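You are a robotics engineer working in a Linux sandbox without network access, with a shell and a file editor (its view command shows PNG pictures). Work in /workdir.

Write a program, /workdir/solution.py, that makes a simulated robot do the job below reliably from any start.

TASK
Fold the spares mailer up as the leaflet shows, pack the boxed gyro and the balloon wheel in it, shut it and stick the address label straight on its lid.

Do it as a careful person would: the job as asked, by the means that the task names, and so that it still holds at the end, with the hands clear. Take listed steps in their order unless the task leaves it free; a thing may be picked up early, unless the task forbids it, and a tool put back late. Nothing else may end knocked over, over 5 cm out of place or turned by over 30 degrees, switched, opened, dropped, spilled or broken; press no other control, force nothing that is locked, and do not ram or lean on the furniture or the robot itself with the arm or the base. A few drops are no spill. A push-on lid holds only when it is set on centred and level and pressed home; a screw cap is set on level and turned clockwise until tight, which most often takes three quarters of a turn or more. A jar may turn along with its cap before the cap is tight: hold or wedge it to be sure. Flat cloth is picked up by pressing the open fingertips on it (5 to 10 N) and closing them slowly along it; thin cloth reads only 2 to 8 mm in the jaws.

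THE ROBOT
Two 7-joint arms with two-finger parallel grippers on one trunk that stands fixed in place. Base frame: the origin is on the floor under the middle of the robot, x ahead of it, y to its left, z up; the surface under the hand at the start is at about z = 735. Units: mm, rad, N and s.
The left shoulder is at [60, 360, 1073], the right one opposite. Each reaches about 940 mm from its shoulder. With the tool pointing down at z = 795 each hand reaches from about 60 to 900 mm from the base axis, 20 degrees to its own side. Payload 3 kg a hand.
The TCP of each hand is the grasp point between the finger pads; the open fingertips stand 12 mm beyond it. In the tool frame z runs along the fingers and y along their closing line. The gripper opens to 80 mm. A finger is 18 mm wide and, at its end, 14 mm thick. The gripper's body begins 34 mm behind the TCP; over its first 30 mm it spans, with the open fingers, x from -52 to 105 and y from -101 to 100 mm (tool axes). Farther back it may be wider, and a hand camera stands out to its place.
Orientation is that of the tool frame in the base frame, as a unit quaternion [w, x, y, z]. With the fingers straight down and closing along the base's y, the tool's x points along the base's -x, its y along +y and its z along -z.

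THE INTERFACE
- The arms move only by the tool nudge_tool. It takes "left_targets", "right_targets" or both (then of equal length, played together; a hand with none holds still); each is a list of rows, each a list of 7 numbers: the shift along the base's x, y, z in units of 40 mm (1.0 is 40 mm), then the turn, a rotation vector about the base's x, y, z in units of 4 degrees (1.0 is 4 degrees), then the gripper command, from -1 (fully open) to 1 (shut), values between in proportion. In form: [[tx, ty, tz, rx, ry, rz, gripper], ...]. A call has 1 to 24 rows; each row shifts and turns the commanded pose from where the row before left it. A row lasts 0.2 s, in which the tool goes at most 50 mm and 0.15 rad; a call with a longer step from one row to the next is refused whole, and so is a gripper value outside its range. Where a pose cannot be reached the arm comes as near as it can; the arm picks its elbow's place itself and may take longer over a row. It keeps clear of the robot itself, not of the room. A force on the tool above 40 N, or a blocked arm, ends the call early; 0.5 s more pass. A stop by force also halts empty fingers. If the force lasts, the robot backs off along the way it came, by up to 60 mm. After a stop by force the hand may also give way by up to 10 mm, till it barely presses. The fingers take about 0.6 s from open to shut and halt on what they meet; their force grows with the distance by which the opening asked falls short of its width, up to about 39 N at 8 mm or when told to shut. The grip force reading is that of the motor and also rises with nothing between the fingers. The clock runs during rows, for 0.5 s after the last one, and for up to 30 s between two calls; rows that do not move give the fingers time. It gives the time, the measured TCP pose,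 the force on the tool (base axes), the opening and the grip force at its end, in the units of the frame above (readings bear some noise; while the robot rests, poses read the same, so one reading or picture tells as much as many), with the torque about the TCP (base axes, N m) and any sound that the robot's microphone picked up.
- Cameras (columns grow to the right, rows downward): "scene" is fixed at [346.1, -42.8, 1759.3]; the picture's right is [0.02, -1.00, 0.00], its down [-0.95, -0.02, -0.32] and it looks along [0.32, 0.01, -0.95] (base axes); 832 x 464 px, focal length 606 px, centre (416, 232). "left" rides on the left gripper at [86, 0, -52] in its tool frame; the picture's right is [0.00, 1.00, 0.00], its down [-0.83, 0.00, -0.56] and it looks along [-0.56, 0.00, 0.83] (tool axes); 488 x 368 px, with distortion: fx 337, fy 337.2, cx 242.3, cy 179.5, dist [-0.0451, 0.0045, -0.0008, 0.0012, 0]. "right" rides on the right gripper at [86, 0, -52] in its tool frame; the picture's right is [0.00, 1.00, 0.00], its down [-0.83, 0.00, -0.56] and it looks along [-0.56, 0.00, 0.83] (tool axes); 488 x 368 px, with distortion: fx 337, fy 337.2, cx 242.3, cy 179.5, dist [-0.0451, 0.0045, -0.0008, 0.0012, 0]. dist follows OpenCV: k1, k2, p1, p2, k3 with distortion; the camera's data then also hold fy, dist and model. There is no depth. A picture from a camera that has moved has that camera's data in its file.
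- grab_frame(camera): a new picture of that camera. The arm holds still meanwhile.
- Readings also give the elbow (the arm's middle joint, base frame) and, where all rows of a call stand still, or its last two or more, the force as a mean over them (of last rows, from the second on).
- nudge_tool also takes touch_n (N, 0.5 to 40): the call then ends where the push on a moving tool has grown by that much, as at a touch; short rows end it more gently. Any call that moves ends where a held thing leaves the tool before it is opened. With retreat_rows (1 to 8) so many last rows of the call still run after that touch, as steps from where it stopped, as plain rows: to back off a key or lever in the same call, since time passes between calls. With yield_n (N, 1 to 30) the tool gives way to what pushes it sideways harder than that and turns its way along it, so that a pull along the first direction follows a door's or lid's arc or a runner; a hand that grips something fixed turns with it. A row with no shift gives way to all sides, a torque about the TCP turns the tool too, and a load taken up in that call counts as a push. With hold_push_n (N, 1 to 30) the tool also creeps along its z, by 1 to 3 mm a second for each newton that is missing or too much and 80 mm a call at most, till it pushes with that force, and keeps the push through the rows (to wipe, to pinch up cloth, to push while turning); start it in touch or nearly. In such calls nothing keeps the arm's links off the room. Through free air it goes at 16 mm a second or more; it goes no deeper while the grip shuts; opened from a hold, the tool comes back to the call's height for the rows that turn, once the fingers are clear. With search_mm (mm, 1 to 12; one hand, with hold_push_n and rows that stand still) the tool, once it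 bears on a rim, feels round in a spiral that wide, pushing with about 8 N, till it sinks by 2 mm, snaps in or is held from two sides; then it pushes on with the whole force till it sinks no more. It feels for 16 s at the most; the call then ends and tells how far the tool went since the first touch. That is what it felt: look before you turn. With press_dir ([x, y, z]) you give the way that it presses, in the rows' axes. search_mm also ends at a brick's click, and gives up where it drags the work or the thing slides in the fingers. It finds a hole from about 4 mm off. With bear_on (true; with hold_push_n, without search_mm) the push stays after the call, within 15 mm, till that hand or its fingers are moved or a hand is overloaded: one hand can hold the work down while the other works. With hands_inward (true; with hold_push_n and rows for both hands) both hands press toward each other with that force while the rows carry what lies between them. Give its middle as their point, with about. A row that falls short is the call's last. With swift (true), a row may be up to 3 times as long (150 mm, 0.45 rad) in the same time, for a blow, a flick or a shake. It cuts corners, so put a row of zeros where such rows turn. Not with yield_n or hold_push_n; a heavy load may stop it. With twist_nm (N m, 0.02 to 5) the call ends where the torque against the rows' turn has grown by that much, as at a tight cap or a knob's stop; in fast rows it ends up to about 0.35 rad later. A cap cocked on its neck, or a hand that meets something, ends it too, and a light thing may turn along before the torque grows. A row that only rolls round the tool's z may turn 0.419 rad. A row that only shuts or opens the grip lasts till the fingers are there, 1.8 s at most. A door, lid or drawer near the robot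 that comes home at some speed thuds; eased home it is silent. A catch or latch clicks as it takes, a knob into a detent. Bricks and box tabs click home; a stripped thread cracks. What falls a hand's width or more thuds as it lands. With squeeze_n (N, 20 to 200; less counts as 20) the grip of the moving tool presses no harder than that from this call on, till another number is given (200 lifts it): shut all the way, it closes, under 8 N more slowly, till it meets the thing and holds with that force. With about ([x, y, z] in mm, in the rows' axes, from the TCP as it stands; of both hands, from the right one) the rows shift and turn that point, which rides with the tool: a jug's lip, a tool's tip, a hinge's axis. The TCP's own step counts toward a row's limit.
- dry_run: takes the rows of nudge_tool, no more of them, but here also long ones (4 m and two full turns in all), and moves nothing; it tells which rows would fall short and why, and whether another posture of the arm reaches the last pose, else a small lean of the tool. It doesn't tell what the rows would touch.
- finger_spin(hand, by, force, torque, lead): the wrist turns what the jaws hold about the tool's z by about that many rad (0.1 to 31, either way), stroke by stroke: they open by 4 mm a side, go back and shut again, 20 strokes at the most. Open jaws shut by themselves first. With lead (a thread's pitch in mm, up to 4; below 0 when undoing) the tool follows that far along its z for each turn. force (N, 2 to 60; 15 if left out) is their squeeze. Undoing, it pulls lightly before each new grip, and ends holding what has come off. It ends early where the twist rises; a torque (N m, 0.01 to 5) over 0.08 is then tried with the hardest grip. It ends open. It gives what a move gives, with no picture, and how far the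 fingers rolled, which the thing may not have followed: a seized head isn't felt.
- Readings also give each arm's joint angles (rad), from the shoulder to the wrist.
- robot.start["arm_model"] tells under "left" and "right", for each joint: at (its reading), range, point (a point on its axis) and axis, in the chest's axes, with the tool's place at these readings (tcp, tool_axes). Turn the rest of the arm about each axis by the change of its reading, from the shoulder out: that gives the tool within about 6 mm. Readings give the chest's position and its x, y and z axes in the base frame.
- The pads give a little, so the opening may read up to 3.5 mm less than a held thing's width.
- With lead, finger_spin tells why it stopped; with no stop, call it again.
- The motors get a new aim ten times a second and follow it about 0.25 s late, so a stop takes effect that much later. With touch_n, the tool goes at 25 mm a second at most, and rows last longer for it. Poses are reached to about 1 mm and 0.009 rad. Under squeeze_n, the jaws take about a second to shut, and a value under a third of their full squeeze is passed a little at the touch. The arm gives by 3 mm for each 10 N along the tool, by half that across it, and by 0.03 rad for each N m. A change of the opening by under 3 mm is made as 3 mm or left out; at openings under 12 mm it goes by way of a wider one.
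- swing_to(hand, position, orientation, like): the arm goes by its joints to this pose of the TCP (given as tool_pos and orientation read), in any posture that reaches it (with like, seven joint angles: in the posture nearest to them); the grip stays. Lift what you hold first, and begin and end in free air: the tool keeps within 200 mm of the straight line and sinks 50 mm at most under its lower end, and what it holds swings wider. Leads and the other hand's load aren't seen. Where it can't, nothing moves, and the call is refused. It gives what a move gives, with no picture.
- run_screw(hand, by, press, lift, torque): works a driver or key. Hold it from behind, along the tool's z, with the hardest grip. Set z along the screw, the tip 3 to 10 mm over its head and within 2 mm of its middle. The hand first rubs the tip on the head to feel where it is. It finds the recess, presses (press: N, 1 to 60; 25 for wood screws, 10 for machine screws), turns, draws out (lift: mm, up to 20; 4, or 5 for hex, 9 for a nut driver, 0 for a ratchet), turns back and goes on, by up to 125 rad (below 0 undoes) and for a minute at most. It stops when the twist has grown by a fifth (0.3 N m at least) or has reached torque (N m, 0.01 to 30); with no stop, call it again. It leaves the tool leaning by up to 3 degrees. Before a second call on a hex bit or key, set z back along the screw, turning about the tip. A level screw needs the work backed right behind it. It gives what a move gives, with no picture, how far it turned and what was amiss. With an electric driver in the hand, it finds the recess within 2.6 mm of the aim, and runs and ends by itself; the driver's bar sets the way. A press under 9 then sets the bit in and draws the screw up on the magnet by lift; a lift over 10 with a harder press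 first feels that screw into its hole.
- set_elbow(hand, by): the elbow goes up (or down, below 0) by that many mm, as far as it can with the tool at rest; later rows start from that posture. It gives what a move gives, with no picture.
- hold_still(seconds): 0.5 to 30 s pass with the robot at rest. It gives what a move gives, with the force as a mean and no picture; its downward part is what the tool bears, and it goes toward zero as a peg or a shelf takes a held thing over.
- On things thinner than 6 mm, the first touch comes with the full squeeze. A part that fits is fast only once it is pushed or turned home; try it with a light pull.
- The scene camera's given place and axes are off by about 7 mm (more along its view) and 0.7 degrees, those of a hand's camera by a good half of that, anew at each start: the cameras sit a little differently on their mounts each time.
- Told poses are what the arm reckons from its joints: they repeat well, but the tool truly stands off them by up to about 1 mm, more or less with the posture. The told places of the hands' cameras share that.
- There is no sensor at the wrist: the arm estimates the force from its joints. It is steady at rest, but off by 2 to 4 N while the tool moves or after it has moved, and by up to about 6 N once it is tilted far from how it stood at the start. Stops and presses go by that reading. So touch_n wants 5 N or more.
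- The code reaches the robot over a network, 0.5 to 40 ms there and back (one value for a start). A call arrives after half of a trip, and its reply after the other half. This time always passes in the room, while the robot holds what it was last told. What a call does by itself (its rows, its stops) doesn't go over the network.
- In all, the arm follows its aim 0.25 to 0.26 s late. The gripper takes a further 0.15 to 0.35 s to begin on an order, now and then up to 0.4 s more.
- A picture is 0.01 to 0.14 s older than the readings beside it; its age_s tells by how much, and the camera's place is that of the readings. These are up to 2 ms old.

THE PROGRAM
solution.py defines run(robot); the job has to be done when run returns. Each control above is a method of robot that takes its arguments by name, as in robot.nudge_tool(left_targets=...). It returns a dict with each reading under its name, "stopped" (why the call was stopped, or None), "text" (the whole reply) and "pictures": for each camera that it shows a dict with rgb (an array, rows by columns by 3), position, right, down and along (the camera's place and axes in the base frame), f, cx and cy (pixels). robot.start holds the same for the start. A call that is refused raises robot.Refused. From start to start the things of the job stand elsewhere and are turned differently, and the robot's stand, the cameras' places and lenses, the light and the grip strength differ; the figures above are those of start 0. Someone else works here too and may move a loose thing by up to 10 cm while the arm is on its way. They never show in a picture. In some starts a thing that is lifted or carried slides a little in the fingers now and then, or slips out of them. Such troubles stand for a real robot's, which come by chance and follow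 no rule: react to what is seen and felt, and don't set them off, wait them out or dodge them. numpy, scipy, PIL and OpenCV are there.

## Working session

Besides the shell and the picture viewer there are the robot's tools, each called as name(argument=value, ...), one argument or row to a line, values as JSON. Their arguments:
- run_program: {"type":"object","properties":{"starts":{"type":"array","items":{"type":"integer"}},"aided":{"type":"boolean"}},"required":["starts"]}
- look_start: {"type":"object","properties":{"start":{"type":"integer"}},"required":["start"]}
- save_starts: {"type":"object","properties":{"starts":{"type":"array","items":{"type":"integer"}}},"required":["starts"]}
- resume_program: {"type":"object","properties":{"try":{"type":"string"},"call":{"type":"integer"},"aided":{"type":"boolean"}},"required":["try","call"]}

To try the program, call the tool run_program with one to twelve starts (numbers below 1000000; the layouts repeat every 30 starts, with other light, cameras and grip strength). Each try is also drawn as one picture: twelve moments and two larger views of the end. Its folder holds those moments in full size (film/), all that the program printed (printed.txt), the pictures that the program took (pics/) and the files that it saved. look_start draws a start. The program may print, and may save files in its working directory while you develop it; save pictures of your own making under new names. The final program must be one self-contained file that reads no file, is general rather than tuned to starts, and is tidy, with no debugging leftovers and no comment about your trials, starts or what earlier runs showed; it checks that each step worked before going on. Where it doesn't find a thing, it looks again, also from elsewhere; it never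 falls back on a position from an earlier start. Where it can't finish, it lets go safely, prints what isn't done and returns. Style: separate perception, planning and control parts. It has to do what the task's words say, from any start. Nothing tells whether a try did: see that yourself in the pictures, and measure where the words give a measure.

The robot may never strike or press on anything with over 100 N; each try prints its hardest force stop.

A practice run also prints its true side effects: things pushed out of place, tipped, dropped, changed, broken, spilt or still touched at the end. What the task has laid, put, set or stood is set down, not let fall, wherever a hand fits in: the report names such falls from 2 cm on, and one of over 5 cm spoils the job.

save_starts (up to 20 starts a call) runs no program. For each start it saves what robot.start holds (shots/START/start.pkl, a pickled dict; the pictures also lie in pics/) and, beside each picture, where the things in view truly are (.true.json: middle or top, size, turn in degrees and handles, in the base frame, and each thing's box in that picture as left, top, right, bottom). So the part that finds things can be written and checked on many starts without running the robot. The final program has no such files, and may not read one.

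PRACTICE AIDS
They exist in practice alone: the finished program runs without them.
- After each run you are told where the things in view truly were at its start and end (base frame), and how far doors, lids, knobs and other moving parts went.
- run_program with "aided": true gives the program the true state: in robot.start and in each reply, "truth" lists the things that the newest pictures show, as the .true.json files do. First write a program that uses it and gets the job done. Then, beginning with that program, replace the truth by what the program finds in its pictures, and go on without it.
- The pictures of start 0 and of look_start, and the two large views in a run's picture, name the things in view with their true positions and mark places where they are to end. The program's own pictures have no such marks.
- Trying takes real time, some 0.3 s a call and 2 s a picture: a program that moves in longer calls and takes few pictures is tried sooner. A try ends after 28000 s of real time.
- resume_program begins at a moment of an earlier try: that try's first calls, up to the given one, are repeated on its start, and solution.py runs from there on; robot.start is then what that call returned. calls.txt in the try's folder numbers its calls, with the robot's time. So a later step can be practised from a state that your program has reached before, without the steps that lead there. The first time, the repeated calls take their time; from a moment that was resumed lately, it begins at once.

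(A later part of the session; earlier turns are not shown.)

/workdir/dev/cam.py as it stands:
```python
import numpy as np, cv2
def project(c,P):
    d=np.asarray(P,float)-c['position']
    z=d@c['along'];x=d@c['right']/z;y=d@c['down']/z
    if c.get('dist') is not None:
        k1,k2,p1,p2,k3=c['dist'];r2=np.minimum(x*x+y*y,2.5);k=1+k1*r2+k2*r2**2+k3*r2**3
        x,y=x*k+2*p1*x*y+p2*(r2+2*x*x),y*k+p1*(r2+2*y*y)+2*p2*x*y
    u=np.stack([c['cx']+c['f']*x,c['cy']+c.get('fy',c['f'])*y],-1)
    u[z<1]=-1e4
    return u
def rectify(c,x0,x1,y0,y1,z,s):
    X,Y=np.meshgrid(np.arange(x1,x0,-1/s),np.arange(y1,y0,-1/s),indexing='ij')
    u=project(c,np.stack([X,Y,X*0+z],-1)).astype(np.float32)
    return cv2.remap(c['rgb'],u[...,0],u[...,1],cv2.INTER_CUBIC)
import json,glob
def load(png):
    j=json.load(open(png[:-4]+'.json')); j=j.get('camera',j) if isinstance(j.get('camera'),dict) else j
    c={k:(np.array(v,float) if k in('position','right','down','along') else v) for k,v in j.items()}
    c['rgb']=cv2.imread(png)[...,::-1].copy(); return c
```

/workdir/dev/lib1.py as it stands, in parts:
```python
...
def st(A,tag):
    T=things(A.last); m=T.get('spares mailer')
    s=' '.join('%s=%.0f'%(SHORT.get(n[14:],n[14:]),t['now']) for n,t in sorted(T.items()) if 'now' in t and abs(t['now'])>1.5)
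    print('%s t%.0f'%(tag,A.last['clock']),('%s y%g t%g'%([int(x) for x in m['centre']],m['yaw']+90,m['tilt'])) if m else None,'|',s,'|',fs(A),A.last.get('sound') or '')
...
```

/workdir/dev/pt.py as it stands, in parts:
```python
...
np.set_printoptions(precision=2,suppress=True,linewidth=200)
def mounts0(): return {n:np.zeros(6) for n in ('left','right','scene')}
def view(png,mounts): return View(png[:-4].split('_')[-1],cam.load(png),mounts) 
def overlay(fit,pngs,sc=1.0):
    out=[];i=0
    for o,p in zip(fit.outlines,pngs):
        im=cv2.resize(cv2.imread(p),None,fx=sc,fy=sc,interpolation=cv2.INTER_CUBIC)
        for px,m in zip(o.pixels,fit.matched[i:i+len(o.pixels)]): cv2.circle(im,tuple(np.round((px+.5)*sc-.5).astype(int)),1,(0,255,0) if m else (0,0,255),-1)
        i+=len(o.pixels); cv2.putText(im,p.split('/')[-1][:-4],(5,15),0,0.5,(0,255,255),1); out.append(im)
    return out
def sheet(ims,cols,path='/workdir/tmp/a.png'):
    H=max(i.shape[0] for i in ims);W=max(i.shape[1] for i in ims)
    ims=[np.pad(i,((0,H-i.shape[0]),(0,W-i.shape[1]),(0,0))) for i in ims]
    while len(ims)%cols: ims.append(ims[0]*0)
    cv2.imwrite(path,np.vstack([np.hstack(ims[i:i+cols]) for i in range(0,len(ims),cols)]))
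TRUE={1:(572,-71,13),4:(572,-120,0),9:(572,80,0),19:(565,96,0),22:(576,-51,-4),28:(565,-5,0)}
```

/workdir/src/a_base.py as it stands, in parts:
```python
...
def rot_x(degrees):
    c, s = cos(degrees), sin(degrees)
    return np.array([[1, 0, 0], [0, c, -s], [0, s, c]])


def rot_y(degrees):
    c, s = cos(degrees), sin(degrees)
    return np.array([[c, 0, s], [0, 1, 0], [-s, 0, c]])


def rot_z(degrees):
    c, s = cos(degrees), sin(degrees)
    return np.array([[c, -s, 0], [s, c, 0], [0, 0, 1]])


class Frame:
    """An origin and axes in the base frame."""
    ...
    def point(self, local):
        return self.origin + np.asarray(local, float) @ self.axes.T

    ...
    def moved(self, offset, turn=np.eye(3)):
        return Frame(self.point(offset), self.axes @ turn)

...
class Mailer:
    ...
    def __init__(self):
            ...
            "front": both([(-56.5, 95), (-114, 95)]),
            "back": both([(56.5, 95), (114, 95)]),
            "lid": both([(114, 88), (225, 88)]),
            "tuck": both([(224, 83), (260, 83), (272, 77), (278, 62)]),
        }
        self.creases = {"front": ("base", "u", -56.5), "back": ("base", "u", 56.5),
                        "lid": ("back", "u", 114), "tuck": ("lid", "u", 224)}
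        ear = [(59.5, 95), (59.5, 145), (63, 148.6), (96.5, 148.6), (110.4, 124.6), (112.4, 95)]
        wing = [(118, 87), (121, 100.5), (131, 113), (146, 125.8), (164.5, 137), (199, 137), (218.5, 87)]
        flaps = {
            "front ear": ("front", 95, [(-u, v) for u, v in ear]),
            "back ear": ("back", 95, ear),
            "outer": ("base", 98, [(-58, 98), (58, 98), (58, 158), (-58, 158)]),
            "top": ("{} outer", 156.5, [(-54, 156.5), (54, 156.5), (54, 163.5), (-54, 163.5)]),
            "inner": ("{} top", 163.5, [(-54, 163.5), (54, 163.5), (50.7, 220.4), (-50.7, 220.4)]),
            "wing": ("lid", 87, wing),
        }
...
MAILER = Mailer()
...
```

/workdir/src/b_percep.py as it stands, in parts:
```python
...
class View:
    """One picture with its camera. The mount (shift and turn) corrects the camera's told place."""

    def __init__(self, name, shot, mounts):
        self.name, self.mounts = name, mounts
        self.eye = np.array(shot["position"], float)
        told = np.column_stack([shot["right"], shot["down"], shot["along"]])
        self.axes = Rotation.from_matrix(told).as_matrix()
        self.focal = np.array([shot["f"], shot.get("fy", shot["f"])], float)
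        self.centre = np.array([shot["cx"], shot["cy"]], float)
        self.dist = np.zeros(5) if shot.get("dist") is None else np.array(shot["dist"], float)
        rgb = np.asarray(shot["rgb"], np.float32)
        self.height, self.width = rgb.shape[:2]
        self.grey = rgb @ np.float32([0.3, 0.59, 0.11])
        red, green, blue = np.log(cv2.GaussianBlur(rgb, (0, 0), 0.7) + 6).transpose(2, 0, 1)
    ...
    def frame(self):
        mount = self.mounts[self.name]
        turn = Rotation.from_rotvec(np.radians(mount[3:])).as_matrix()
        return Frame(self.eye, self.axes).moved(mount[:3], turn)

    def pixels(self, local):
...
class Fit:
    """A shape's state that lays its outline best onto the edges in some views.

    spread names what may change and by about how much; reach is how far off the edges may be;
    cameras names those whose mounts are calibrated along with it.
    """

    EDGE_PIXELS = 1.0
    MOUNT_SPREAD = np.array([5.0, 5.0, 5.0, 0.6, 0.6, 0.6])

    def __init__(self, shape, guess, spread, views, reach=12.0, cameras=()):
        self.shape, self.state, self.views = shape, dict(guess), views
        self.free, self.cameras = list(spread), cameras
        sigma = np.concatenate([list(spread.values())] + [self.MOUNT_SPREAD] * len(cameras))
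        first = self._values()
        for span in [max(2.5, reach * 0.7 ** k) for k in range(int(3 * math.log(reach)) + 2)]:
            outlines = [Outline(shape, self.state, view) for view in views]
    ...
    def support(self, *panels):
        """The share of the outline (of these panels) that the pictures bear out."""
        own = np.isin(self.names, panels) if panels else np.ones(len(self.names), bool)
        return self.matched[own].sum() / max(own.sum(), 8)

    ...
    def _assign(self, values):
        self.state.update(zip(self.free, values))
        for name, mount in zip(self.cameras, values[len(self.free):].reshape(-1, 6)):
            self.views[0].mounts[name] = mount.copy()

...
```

```bash
cd /workdir && sed -i 's/wing = \[(118, 87), (121, 100.5), (131, 113), (146, 125.8), (164.5, 137), (199, 137), (218.5, 87)\]/wing = [(118, 87), (121, 100.5), (131, 113), (146, 125.6), (164.5, 136.5), (200.3, 136.5), (218.7, 87)]/' src/a_base.py && cd dev && cat > t5.py <<'E'
from pt import *
for s,t in TRUE.items():
    P=[p for p in sorted(glob.glob(f'/workdir/runs/059_start{s}/pics/*.png')) if 'scene' not in p and '000_' not in p]
    m=mounts0(); V=[view(p,m) for p in P]; st=dict(x=t[0]+4,y=t[1]-5,yaw=t[2]+1)
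    for r in (20,6,6):
        f=Fit(MAILER,st,dict(x=20,y=20,yaw=5),V,r,('left','right')); st=f.state
        print(s,np.array([f.state[k] for k in('x','y','yaw')])-t,m['left'],m['right'],'sup %.2f n%d rms %.2f mean %.2f'%(f.support(),len(f.names),np.sqrt(np.mean(f.offsets[f.matched]**2)),np.mean(f.offsets[f.matched])),np.array(list(f.error.values())))
    print('   per view',[tuple(np.round([g.state[k]-st[k] for k in('x','y','yaw')],1).tolist()) for g in [Fit(MAILER,st,dict(x=20,y=20,yaw=5),[v],4) for v in V]])
    if s==19: sheet(overlay(f,P),4)
E
python t5.py
```

```text
1 [ 0.68 -0.34 -0.34] [ 3.91 -2.74  6.88 -0.13 -0.32  0.22] [ 0.43 -1.19  1.34 -0.18  0.4  -0.05] sup 0.80 n1379 rms 0.50 mean -0.14 [0.14 0.15 0.04]
1 [ 0.69 -0.31 -0.34] [ 4.11 -2.81  7.01 -0.14 -0.34  0.21] [ 0.42 -1.22  1.37 -0.18  0.4  -0.04] sup 0.79 n1378 rms 0.49 mean -0.12 [0.14 0.15 0.04]
1 [ 0.69 -0.31 -0.34] [ 4.12 -2.81  7.02 -0.14 -0.34  0.21] [ 0.42 -1.22  1.37 -0.18  0.4  -0.04] sup 0.79 n1378 rms 0.49 mean -0.12 [0.14 0.15 0.04]
   per view [(0.4, -0.2, 0.0), (0.1, -0.2, -0.0), (-0.2, -0.1, -0.0), (-0.4, 0.5, 0.2), (-0.4, 0.1, 0.1), (-0.7, -0.0, 0.1), (1.5, -1.9, 0.1), (0.2, 0.4, 0.0), (0.4, -0.3, 0.0), (-0.4, -0.0, 0.3)]
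4 [ 0.17 -0.78  0.02] [-5.9  -2.54 -0.44 -0.38 -0.16 -0.03] [-1.46 -0.6   2.47 -0.02  0.32 -0.03] sup 0.77 n1365 rms 0.47 mean -0.18 [0.14 0.14 0.04]
4 [ 0.16 -0.77  0.02] [-6.01 -2.76 -0.39 -0.41 -0.15 -0.03] [-1.53 -0.59  2.51 -0.02  0.33 -0.03] sup 0.77 n1369 rms 0.47 mean -0.18 [0.14 0.14 0.04]
4 [ 0.16 -0.76  0.02] [-6.01 -2.79 -0.39 -0.41 -0.15 -0.02] [-1.53 -0.59  2.5  -0.02  0.33 -0.03] sup 0.77 n1369 rms 0.47 mean -0.18 [0.14 0.14 0.04]
   per view [(0.3, -0.2, 0.0), (0.0, -0.1, -0.0), (-0.6, -0.4, -0.0), (-0.0, 1.0, -0.0), (-0.0, 0.1, 0.1), (-0.3, 0.2, -0.0), (0.7, -0.3, 0.1), (0.7, 1.2, -0.1), (-0.2, -0.5, -0.1), (0.2, 0.2, -0.0)]
9 [0.02 1.36 0.06] [ 3.46  2.36 -4.4   0.15 -0.26 -0.13] [ 5.95 -0.45  8.05 -0.27  0.03 -0.28] sup 0.77 n1393 rms 0.47 mean -0.16 [0.13 0.13 0.04]
9 [0.02 1.36 0.06] [ 3.55  2.45 -4.4   0.16 -0.27 -0.13] [ 5.97 -0.52  8.09 -0.28  0.03 -0.28] sup 0.77 n1393 rms 0.47 mean -0.16 [0.13 0.13 0.04]
9 [0.02 1.36 0.06] [ 3.56  2.44 -4.4   0.16 -0.27 -0.13] [ 5.98 -0.52  8.09 -0.28  0.03 -0.28] sup 0.77 n1393 rms 0.47 mean -0.16 [0.13 0.13 0.04]
   per view [(0.0, -0.3, 0.1), (0.3, 0.2, -0.1), (0.2, -1.8, 0.2), (-0.0, 0.6, -0.1), (-0.1, -0.0, 0.0), (-0.0, -0.1, -0.1), (0.6, -0.4, 0.1), (0.5, 1.0, -0.0), (0.6, -0.8, 0.1), (0.0, 0.2, 0.0)]
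19 [ 0.54 -2.6  -0.31] [-1.89 -3.72 -6.68 -0.27 -0.55  0.11] [-4.16 -1.   -5.07  0.14 -0.28  0.21] sup 0.68 n1391 rms 0.42 mean -0.14 [0.18 0.16 0.04]
19 [ 0.54 -2.6  -0.31] [-1.88 -3.77 -6.71 -0.28 -0.56  0.11] [-4.17 -0.96 -5.1   0.14 -0.28  0.21] sup 0.68 n1391 rms 0.42 mean -0.13 [0.18 0.16 0.04]
19 [ 0.54 -2.6  -0.31] [-1.87 -3.77 -6.71 -0.28 -0.56  0.11] [-4.2  -0.97 -5.09  0.14 -0.27  0.21] sup 0.68 n1391 rms 0.42 mean -0.13 [0.18 0.16 0.04]
   per view [(0.1, -0.1, 0.0), (0.3, 0.2, -0.0), (0.0, -1.2, 0.0), (-0.2, 0.1, 0.1), (-0.2, 0.1, -0.0), (-0.3, -0.3, -0.0), (0.1, 0.2, 0.0), (4.2, 3.4, -0.1), (0.2, -0.1, -0.0), (2.2, 0.2, 0.1)]
22 [0.32 0.04 0.06] [-0.46 -1.2  -0.21 -0.58 -0.26 -0.01] [-2.45 -1.91  0.6  -0.35  0.    0.19] sup 0.92 n1479 rms 0.51 mean -0.20 [0.13 0.14 0.04]
22 [0.32 0.05 0.06] [-0.4  -1.31 -0.18 -0.59 -0.27 -0.01] [-2.48 -1.96  0.61 -0.36  0.01  0.19] sup 0.93 n1479 rms 0.52 mean -0.20 [0.13 0.14 0.04]
22 [0.32 0.05 0.06] [-0.41 -1.28 -0.19 -0.59 -0.27 -0.01] [-2.48 -1.97  0.61 -0.36  0.01  0.19] sup 0.93 n1479 rms 0.52 mean -0.20 [0.13 0.14 0.04]
   per view [(0.1, -0.2, 0.0), (0.2, 0.2, -0.0), (-0.2, -0.2, -0.0), (0.1, 1.0, -0.0), (-0.2, 0.0, 0.1), (-0.6, 0.1, -0.0), (0.6, -1.1, 0.1), (1.1, 1.5, -0.1), (-0.2, -0.5, -0.1), (0.2, 0.2, 0.1)]
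28 [-0.92 -0.47 -0.02] [ 3.61 -1.58  3.12 -0.28  0.08 -0.14] [-6.93 -4.83  1.82 -0.13 -0.04  0.4 ] sup 0.78 n1396 rms 0.44 mean -0.18 [0.13 0.13 0.04]
28 [-0.89 -0.48 -0.02] [ 3.7  -1.63  3.2  -0.29  0.07 -0.14] [-7.06 -4.87  1.91 -0.13 -0.02  0.41] sup 0.78 n1396 rms 0.43 mean -0.18 [0.13 0.13 0.04]
28 [-0.89 -0.47 -0.02] [ 3.69 -1.64  3.2  -0.29  0.07 -0.14] [-7.08 -4.89  1.93 -0.14 -0.02  0.41] sup 0.78 n1396 rms 0.43 mean -0.18 [0.13 0.13 0.04]
   per view [(0.2, -0.2, 0.0), (0.2, 0.2, -0.1), (-0.1, -0.7, 0.0), (0.0, 1.1, -0.0), (-0.3, 0.1, 0.0), (-0.3, -0.0, -0.0), (0.5, -0.6, 0.1), (0.6, 0.9, -0.1), (0.3, -0.3, 0.0), (-0.0, 0.2, 0.1)]
```

View /workdir/tmp/a.png

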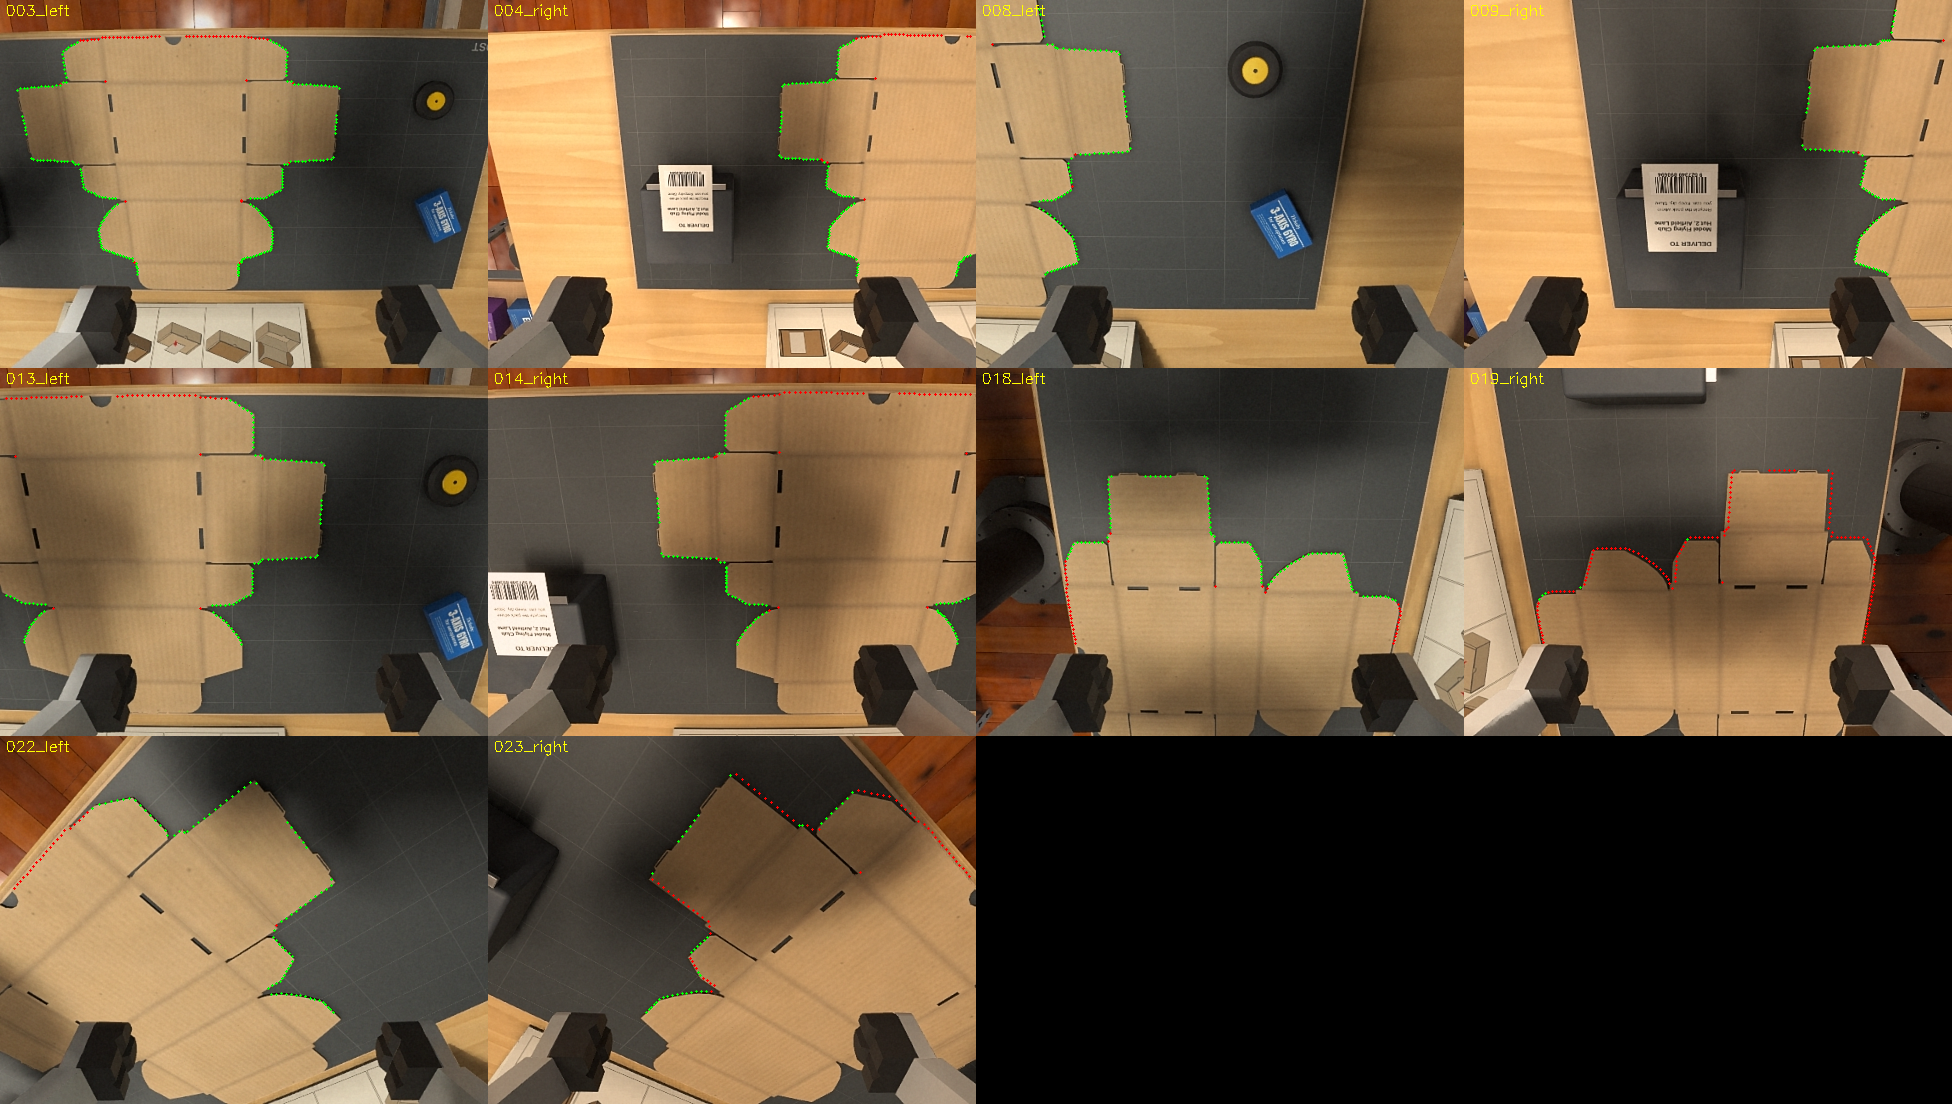

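```bash
cd /workdir/dev && cat > t7.py <<'E'
from pt import *
for s,t in ((19,(565,95.7,-0.4)),(9,(572,80,0)),(22,(576,-51,-4))):
    P=[p for p in sorted(glob.glob(f'/workdir/runs/059_start{s}/pics/*.png')) if 'scene' not in p]
    st=dict(x=t[0],y=t[1],yaw=t[2])
    for h in ('left','right'):
        for p in [p for p in P if h in p]:
            m=mounts0(); v=view(p,m)
            try:
                f=Fit(MAILER,st,dict(x=.01),[v],20,(h,)); f=Fit(MAILER,st,dict(x=.01),[v],6,(h,))
            except Exception as e: print(e); continue
            # world displacement of the board point on the optical axis and of the tcp
            F0=Frame(v.eye,v.axes); F1=v.frame(); d=(750-F1.origin[2])/F1.axes[2,2]; q=F1.point([0,0,d]); tcp=np.array([0,42.3,91.3])
            print(s,p[-13:-4],m[h],'sup %.2f n%d'%(f.support(),len(f.names)),'board pt',q-F0.point([0,0,d]),'tcp',F1.point(tcp)-F0.point(tcp))
        m=mounts0(); V=[view(p,m) for p in P if h in p]; f=Fit(MAILER,st,dict(x=20,y=20,yaw=5),V,20,(h,))
        print('  alone',h,np.array([f.state[k] for k in('x','y','yaw')])-t,m[h],'sup %.2f rms %.2f'%(f.support(),np.sqrt(np.mean(f.offsets[f.matched]**2))))
E
python t7.py; cat ../runs/059_start19/pics/019_right.json
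```

```text
19 /000_left [-1.88 -3.54 -8.42 -0.28 -0.08  0.38] sup 0.91 n107 board pt [-6.   -2.44  6.12] tcp [-7.42 -2.27  5.39]
19 /003_left [ 0.58 -0.14 -8.07  0.17 -0.58  0.19] sup 0.79 n277 board pt [-4.16 -4.48  7.12] tcp [-2.99 -0.5   7.38]
19 /008_left [-0.51 -2.71 -6.89 -0.17 -0.3   0.35] sup 0.98 n89 board pt [-4.31 -2.51  5.62] tcp [-5.11 -1.26  5.39]
19 /013_left [ 0.51 -2.25 -7.09 -0.02 -0.6   0.16] sup 0.71 n147 board pt [-4.38 -3.38  5.99] tcp [-4.45 -0.57  5.97]
19 /018_left [-3.17 -1.74 -6.99  0.34 -0.41  0.28] sup 0.72 n145 board pt [-5.82  6.02  5.33] tcp [-4.03  4.37  5.62]
19 /022_left [-4.22 -4.55 -7.37 -0.07  0.18  0.5 ] sup 0.79 n105 board pt [-7.97  2.36  3.74] tcp [-8.77  1.77  3.65]
  alone left [ 0.78 -2.46  0.08] [-1.94 -3.85 -6.06 -0.32 -0.52  0.16] sup 0.79 rms 0.43
19 000_right [-2.22 -0.65 -6.91  0.24 -0.21  0.35] sup 0.91 n117 board pt [-5.68 -3.54  4.49] tcp [-4.64 -2.8   4.99]
19 004_right [-5.03 -1.49 -4.41  0.24  0.06  0.37] sup 0.78 n139 board pt [-4.78 -4.48  3.02] tcp [-3.17 -5.18  3.4 ]
19 009_right [-1.95 -1.61 -5.22  0.22 -0.29  0.34] sup 0.97 n90 board pt [-4.87 -3.88  3.53] tcp [-3.84 -2.69  3.82]
19 014_right [-1.49 -0.6  -6.39  0.25 -0.3   0.32] sup 0.73 n162 board pt [-4.24 -3.43  5.3 ] tcp [-3.   -2.2   5.53]
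19 019_right [ 1.71  0.   -6.59  0.42 -0.46  0.15] sup 0.70 n146 board pt [ 1.24 -4.74  5.36] tcp [-0.87 -2.7   5.72]
19 023_right [ 0.78 -0.53 -6.8   0.39 -0.56  0.26] sup 0.77 n104 board pt [-3.22 -5.32  4.26] tcp [-3.35 -3.18  4.75]
  alone right [0.53 1.34 0.14] [ 0.61 -0.18 -5.8   0.19 -0.42  0.1 ] sup 0.79 rms 0.36
9 /000_left [-1.08 -2.05 -4.14 -0.54  0.39  0.02] sup 0.79 n82 board pt [-1.28  1.35  4.17] tcp [-3.54 -0.48  3.08]
9 /003_left [ 2.93  5.9  -4.77  0.52 -0.34 -0.03] sup 0.79 n266 board pt [-0.3  -0.02  4.98] tcp [3.3  2.41 5.83]
9 /008_left [ 1.7   1.86 -3.19 -0.05 -0.08  0.07] sup 0.97 n90 board pt [0.66 1.17 3.8 ] tcp [0.43 1.52 3.73]
9 /013_left [ 2.08  1.47 -4.03 -0.01 -0.26 -0.04] sup 0.74 n165 board pt [0.13 0.42 4.32] tcp [0.06 1.71 4.3 ]
9 /017_left [ 0.64  2.91 -3.56  0.09  0.11  0.12] sup 0.71 n147 board pt [ 1.33 -1.05  4.13] tcp [ 0.72 -1.47  4.21]
9 /022_left [-0.27  2.32 -3.97  0.11  0.34  0.26] sup 0.78 n105 board pt [0.33 1.6  4.28] tcp [-0.26  0.34  4.42]
  alone left [0.74 0.61 0.27] [ 2.97  1.47 -3.78 -0.   -0.21 -0.23] sup 0.78 rms 0.46
9 000_right [ 4.03  0.5   8.17 -0.1   0.1  -0.2 ] sup 0.70 n102 board pt [ 5.52  4.65 -6.12] tcp [ 5.1   4.34 -6.32]
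9 004_right [ 1.61  0.43  8.62 -0.13  0.36 -0.27] sup 0.75 n146 board pt [ 4.28  4.67 -7.61] tcp [ 3.41  2.41 -7.83]
9 009_right [ 4.61  0.44  8.17 -0.17 -0.04 -0.35] sup 0.98 n89 board pt [ 4.74  4.39 -6.81] tcp [ 3.95  4.83 -7.03]
9 014_right [ 4.06  0.99  7.24 -0.07  0.15 -0.24] sup 0.71 n147 board pt [ 3.71  5.   -6.37] tcp [ 3.41  4.48 -6.42]
9 018_right [ 7.56 -0.75  6.97  0.04 -0.13 -0.32] sup 0.71 n148 board pt [-6.73  1.35 -6.9 ] tcp [-7.59  1.52 -6.87]
9 023_right [ 5.25 -0.37  7.01 -0.06 -0.05 -0.28] sup 0.79 n104 board pt [-0.3   6.32 -5.86] tcp [-0.67  6.48 -5.93]
  alone right [-0.25  2.23  0.01] [ 6.85  0.15  7.82 -0.16  0.01 -0.29] sup 0.76 rms 0.34
22 /000_left [-1.48  0.92  0.73 -0.41 -0.15  0.24] sup 0.90 n71 board pt [ 3.33 -2.42  1.4 ] tcp [ 1.54 -1.89  0.54]
22 /003_left [ 1.37 -1.43  0.96 -0.59 -0.5   0.07] sup 0.96 n201 board pt [ 3.7  -2.86  0.33] tcp [-0.3   0.53 -0.65]
22 /008_left [-0.81  1.63 -1.64 -0.26 -0.12  0.21] sup 0.98 n90 board pt [ 2.35 -1.6   2.85] tcp [ 1.11 -1.17  2.5 ]
22 /013_left [ 0.8  -1.73 -0.68 -0.71 -0.49  0.07] sup 0.97 n144 board pt [ 2.39 -2.32  1.61] tcp [-0.97 -0.02  0.95]
22 /018_left [-2.6   2.54 -1.71  0.13 -0.    0.25] sup 0.88 n155 board pt [-2.62 -1.07  2.19] tcp [-2.79 -1.68  2.3 ]
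22 /022_left [-4.37 -0.02 -0.98 -0.26  0.59  0.41] sup 0.99 n103 board pt [-0.58 -1.44  1.54] tcp [-2.66 -2.64  1.2 ]
  alone left [-0.4  -0.91 -0.01] [-1.55 -0.56 -0.62 -0.48 -0.21  0.1 ] sup 0.94 rms 0.38
22 000_right [-3.64  0.05 -1.24 -0.1   0.04  0.22] sup 0.68 n136 board pt [ 0.  -3.3  1.5] tcp [-0.57 -3.73  1.2 ]
22 004_right [-5.07  1.26  0.09  0.07  0.27  0.3 ] sup 0.95 n262 board pt [ 0.65 -2.76  0.14] tcp [ 1.11 -4.87  0.25]
22 009_right [-2.17 -0.97  0.29 -0.15 -0.18  0.13] sup 0.96 n100 board pt [ 0.12 -3.32 -0.27] tcp [-0.6  -2.54 -0.47]
22 014_right [-2.08 -3.5  -0.14 -0.63 -0.09  0.26] sup 0.97 n160 board pt [ 0.42 -2.65  0.32] tcp [-2.57 -2.4  -0.25]
22 019_right [ 1.12  1.54 -0.84  0.4  -0.33  0.04] sup 0.84 n147 board pt [ 1.01 -1.23  0.47] tcp [-0.55  0.67  0.81]
22 023_right [ 0.7  -0.78 -0.31  0.01 -0.59 -0.01] sup 0.95 n106 board pt [ 0.73 -2.24 -0.21] tcp [-0.49 -0.71 -0.2 ]
  alone right [-0.43  1.48  0.16] [-1.12 -0.6   0.3  -0.15  0.01  0.07] sup 0.89 rms 0.40
{"position": [635.7, -161.4, 1092.4], "right": [-1.0, 0.0025, 0.0008], "down": [0.0027, 0.9447, 0.3278], "along": [0.0001, 0.3278, -0.9447], "f": 337.0, "cx": 242.3, "cy": 179.5, "fy": 337.2, "dist": [-0.0451, 0.0045, -0.0008, 0.0012, 0], "model": "radial", "age_s": 0.028}
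```

```bash
cd /workdir && python - <<'E'
s=open('src/b_percep.py').read()
s=s.replace('''    """One picture with its camera. The mount (shift and turn) corrects the camera's told place."""
''','''    """One picture with its camera.

    The camera's mount corrects its told place: a shift and a turn in its own axes, then a shift
    and a tilt of its arm in the base's x and y.
    """
''')
s=s.replace('''        turn = Rotation.from_rotvec(np.radians(mount[3:])).as_matrix()
        return Frame(self.eye, self.axes).moved(mount[:3], turn)
''','''        turn = rot_x(mount[3]) @ rot_y(mount[4]) @ rot_z(mount[5])
        arm = Frame(self.eye + [mount[6], mount[7], 0], rot_x(mount[8]) @ rot_y(mount[9]) @ self.axes)
        return arm.moved(mount[:3], turn)
''')
s=s.replace("np.array([5.0, 5.0, 5.0, 0.6, 0.6, 0.6])","np.array([5.0, 5.0, 6.0, 0.5, 0.5, 0.5, 0.4, 0.4, 0.15, 0.15])")
s=s.replace("values[len(self.free):].reshape(-1, 6)","values[len(self.free):].reshape(-1, len(self.MOUNT_SPREAD))")
open('src/b_percep.py','w').write(s)
E
sed -i 's/np.zeros(6)/np.zeros(10)/' dev/pt.py; cd dev; cat > t5.py <<'E'
from pt import *
for s,t in TRUE.items():
    P=[p for p in sorted(glob.glob(f'/workdir/runs/059_start{s}/pics/*.png')) if 'scene' not in p and '000_' not in p]
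    for sub in (range(10),range(4,10),(0,1,4,5,6,7)):
        m=mounts0(); V=[view(P[i],m) for i in sub]; st=dict(x=t[0]+4,y=t[1]-5,yaw=t[2]+1)
        f=Fit(MAILER,st,dict(x=20,y=20,yaw=5),V,20,('left','right')); st=f.state
        print(s,np.array([f.state[k] for k in('x','y','yaw')])-t,m['left'][6:],m['right'][6:],'sup %.2f n%d rms %.2f mean %.2f'%(f.support(),len(f.names),np.sqrt(np.mean(f.offsets[f.matched]**2)),np.mean(f.offsets[f.matched])),np.array(list(f.error.values())))
    print('   per view',[tuple(np.round([g.state[k]-st[k] for k in('x','y','yaw')],1).tolist()) for g in [Fit(MAILER,st,dict(x=20,y=20,yaw=5),[view(p,m)],4) for p in P]])
E
python t5.py
```

```text
1 [ 0.43 -0.46 -0.29] [0.07 0.37 0.18 0.01] [-0.07 -0.37 -0.03 -0.03] sup 0.81 n1379 rms 0.38 mean -0.06 [0.52 0.54 0.05]
1 [ 0.16 -0.55 -0.07] [-0.03  0.28  0.19  0.06] [ 0.03 -0.28 -0.06 -0.05] sup 0.84 n748 rms 0.40 mean -0.04 [0.56 0.62 0.19]
1 [ 0.48 -0.46 -0.34] [ 0.11  0.26  0.18 -0.04] [-0.11 -0.26 -0.05 -0.06] sup 0.79 n1021 rms 0.37 mean -0.03 [0.6  0.65 0.16]
   per view [(0.1, -0.2, 0.0), (0.0, -0.1, -0.0), (0.2, -0.7, 0.0), (0.2, 1.0, 0.1), (-0.3, 0.1, -0.1), (-0.4, 0.1, 0.1), (0.4, -0.2, 0.1), (0.0, -0.0, 0.0), (0.2, -0.2, -0.0), (-0.1, 0.3, 0.3)]
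4 [-0.17 -0.61  0.04] [-0.03  0.32  0.08  0.08] [ 0.03 -0.32 -0.06 -0.01] sup 0.77 n1362 rms 0.39 mean -0.09 [0.55 0.55 0.05]
4 [-0.03 -0.45 -0.05] [-0.02  0.19  0.05 -0.01] [ 0.03 -0.19 -0.08 -0.01] sup 0.73 n791 rms 0.33 mean -0.04 [0.57 0.64 0.2 ]
4 [ 0.2  -0.17  0.04] [-0.03  0.11  0.14 -0.01] [ 0.03 -0.11 -0.01 -0.08] sup 0.73 n979 rms 0.31 mean -0.01 [0.63 0.65 0.14]
   per view [(-0.0, -0.2, 0.0), (-0.0, -0.1, 0.0), (-0.6, -0.8, -0.0), (0.5, 1.4, -0.1), (-0.1, 0.1, -0.0), (-0.0, 0.1, 0.0), (0.1, -0.0, 0.0), (0.3, 0.3, -0.1), (-0.4, -1.0, -0.1), (0.1, 0.2, 0.0)]
9 [-0.37  1.17  0.12] [-0.04  0.3  -0.01  0.09] [ 0.04 -0.3  -0.1  -0.02] sup 0.77 n1393 rms 0.40 mean -0.09 [0.53 0.56 0.05]
9 [-0.29  1.23 -0.03] [ 0.01  0.16 -0.    0.04] [-0.01 -0.16 -0.09 -0.  ] sup 0.74 n815 rms 0.33 mean -0.03 [0.56 0.64 0.2 ]
9 [0.12 1.25 0.06] [-0.04  0.1   0.01 -0.02] [ 0.04 -0.1  -0.1  -0.07] sup 0.75 n1011 rms 0.29 mean -0.00 [0.63 0.65 0.16]
   per view [(-0.0, -0.1, 0.0), (0.1, 0.3, -0.0), (0.1, -1.8, 0.1), (-0.2, 0.9, -0.1), (-0.0, 0.0, -0.0), (-0.1, -0.1, 0.0), (0.2, -0.2, 0.1), (0.0, 0.0, 0.0), (0.5, -0.9, 0.1), (-0.4, 0.2, 0.1)]
19 [ 0.61 -0.76 -0.25] [-0.05  0.45  0.21  0.03] [ 0.05 -0.45 -0.2   0.01] sup 0.78 n1377 rms 0.41 mean -0.12 [0.54 0.55 0.05]
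19 [ 0.67 -0.98 -0.23] [-0.06  0.36  0.19  0.01] [ 0.06 -0.36 -0.21 -0.01] sup 0.73 n793 rms 0.34 mean -0.06 [0.57 0.64 0.2 ]
19 [ 1.   -0.82 -0.25] [-0.07  0.32  0.21 -0.06] [ 0.07 -0.32 -0.21 -0.05] sup 0.74 n988 rms 0.29 mean -0.04 [0.63 0.65 0.15]
   per view [(-0.1, -0.1, 0.0), (0.1, 0.2, -0.0), (0.5, -1.8, 0.1), (-0.4, 0.6, 0.0), (-0.0, 0.0, -0.0), (-0.1, -0.1, 0.0), (0.3, -0.2, 0.1), (0.2, 0.2, -0.1), (0.6, -0.7, -0.0), (-0.4, 0.2, 0.1)]
22 [-0.18  0.13  0.11] [0.07 0.4  0.09 0.03] [-0.07 -0.4  -0.15 -0.03] sup 0.93 n1477 rms 0.40 mean -0.09 [0.46 0.54 0.05]
22 [-0.18  0.04  0.12] [0.   0.32 0.08 0.  ] [ 0.   -0.32 -0.18 -0.03] sup 0.93 n822 rms 0.40 mean -0.06 [0.51 0.62 0.18]
22 [0.36 0.28 0.15] [ 0.02  0.27  0.12 -0.07] [-0.02 -0.28 -0.12 -0.13] sup 0.93 n1073 rms 0.34 mean -0.03 [0.5  0.64 0.16]
   per view [(-0.0, -0.0, -0.0), (0.1, 0.0, -0.0), (0.4, -0.8, 0.0), (0.6, 1.6, -0.1), (-0.0, -0.0, -0.0), (-0.2, 0.0, 0.1), (0.2, -0.2, 0.1), (0.2, 0.2, -0.1), (-0.6, -0.9, -0.1), (-0.0, 0.5, 0.1)]
28 [-1.14 -0.46 -0.01] [0.01 0.27 0.05 0.01] [-0.01 -0.27 -0.06 -0.02] sup 0.78 n1394 rms 0.37 mean -0.09 [0.53 0.56 0.05]
28 [-1.13 -0.48  0.01] [-0.02  0.17  0.06 -0.01] [ 0.02 -0.17 -0.07 -0.03] sup 0.75 n800 rms 0.32 mean -0.04 [0.57 0.64 0.2 ]
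28 [-0.75 -0.34  0.02] [-0.    0.12  0.08 -0.05] [ 0.01 -0.12 -0.05 -0.1 ] sup 0.74 n1019 rms 0.28 mean -0.01 [0.63 0.66 0.19]
   per view [(0.0, -0.2, -0.0), (0.0, 0.1, -0.0), (0.3, -1.1, 0.1), (0.1, 1.4, -0.1), (-0.0, 0.1, 0.0), (-0.1, -0.0, 0.0), (0.2, -0.2, 0.1), (0.3, 0.2, -0.1), (0.4, -0.6, 0.0), (-0.2, 0.4, 0.1)]
```

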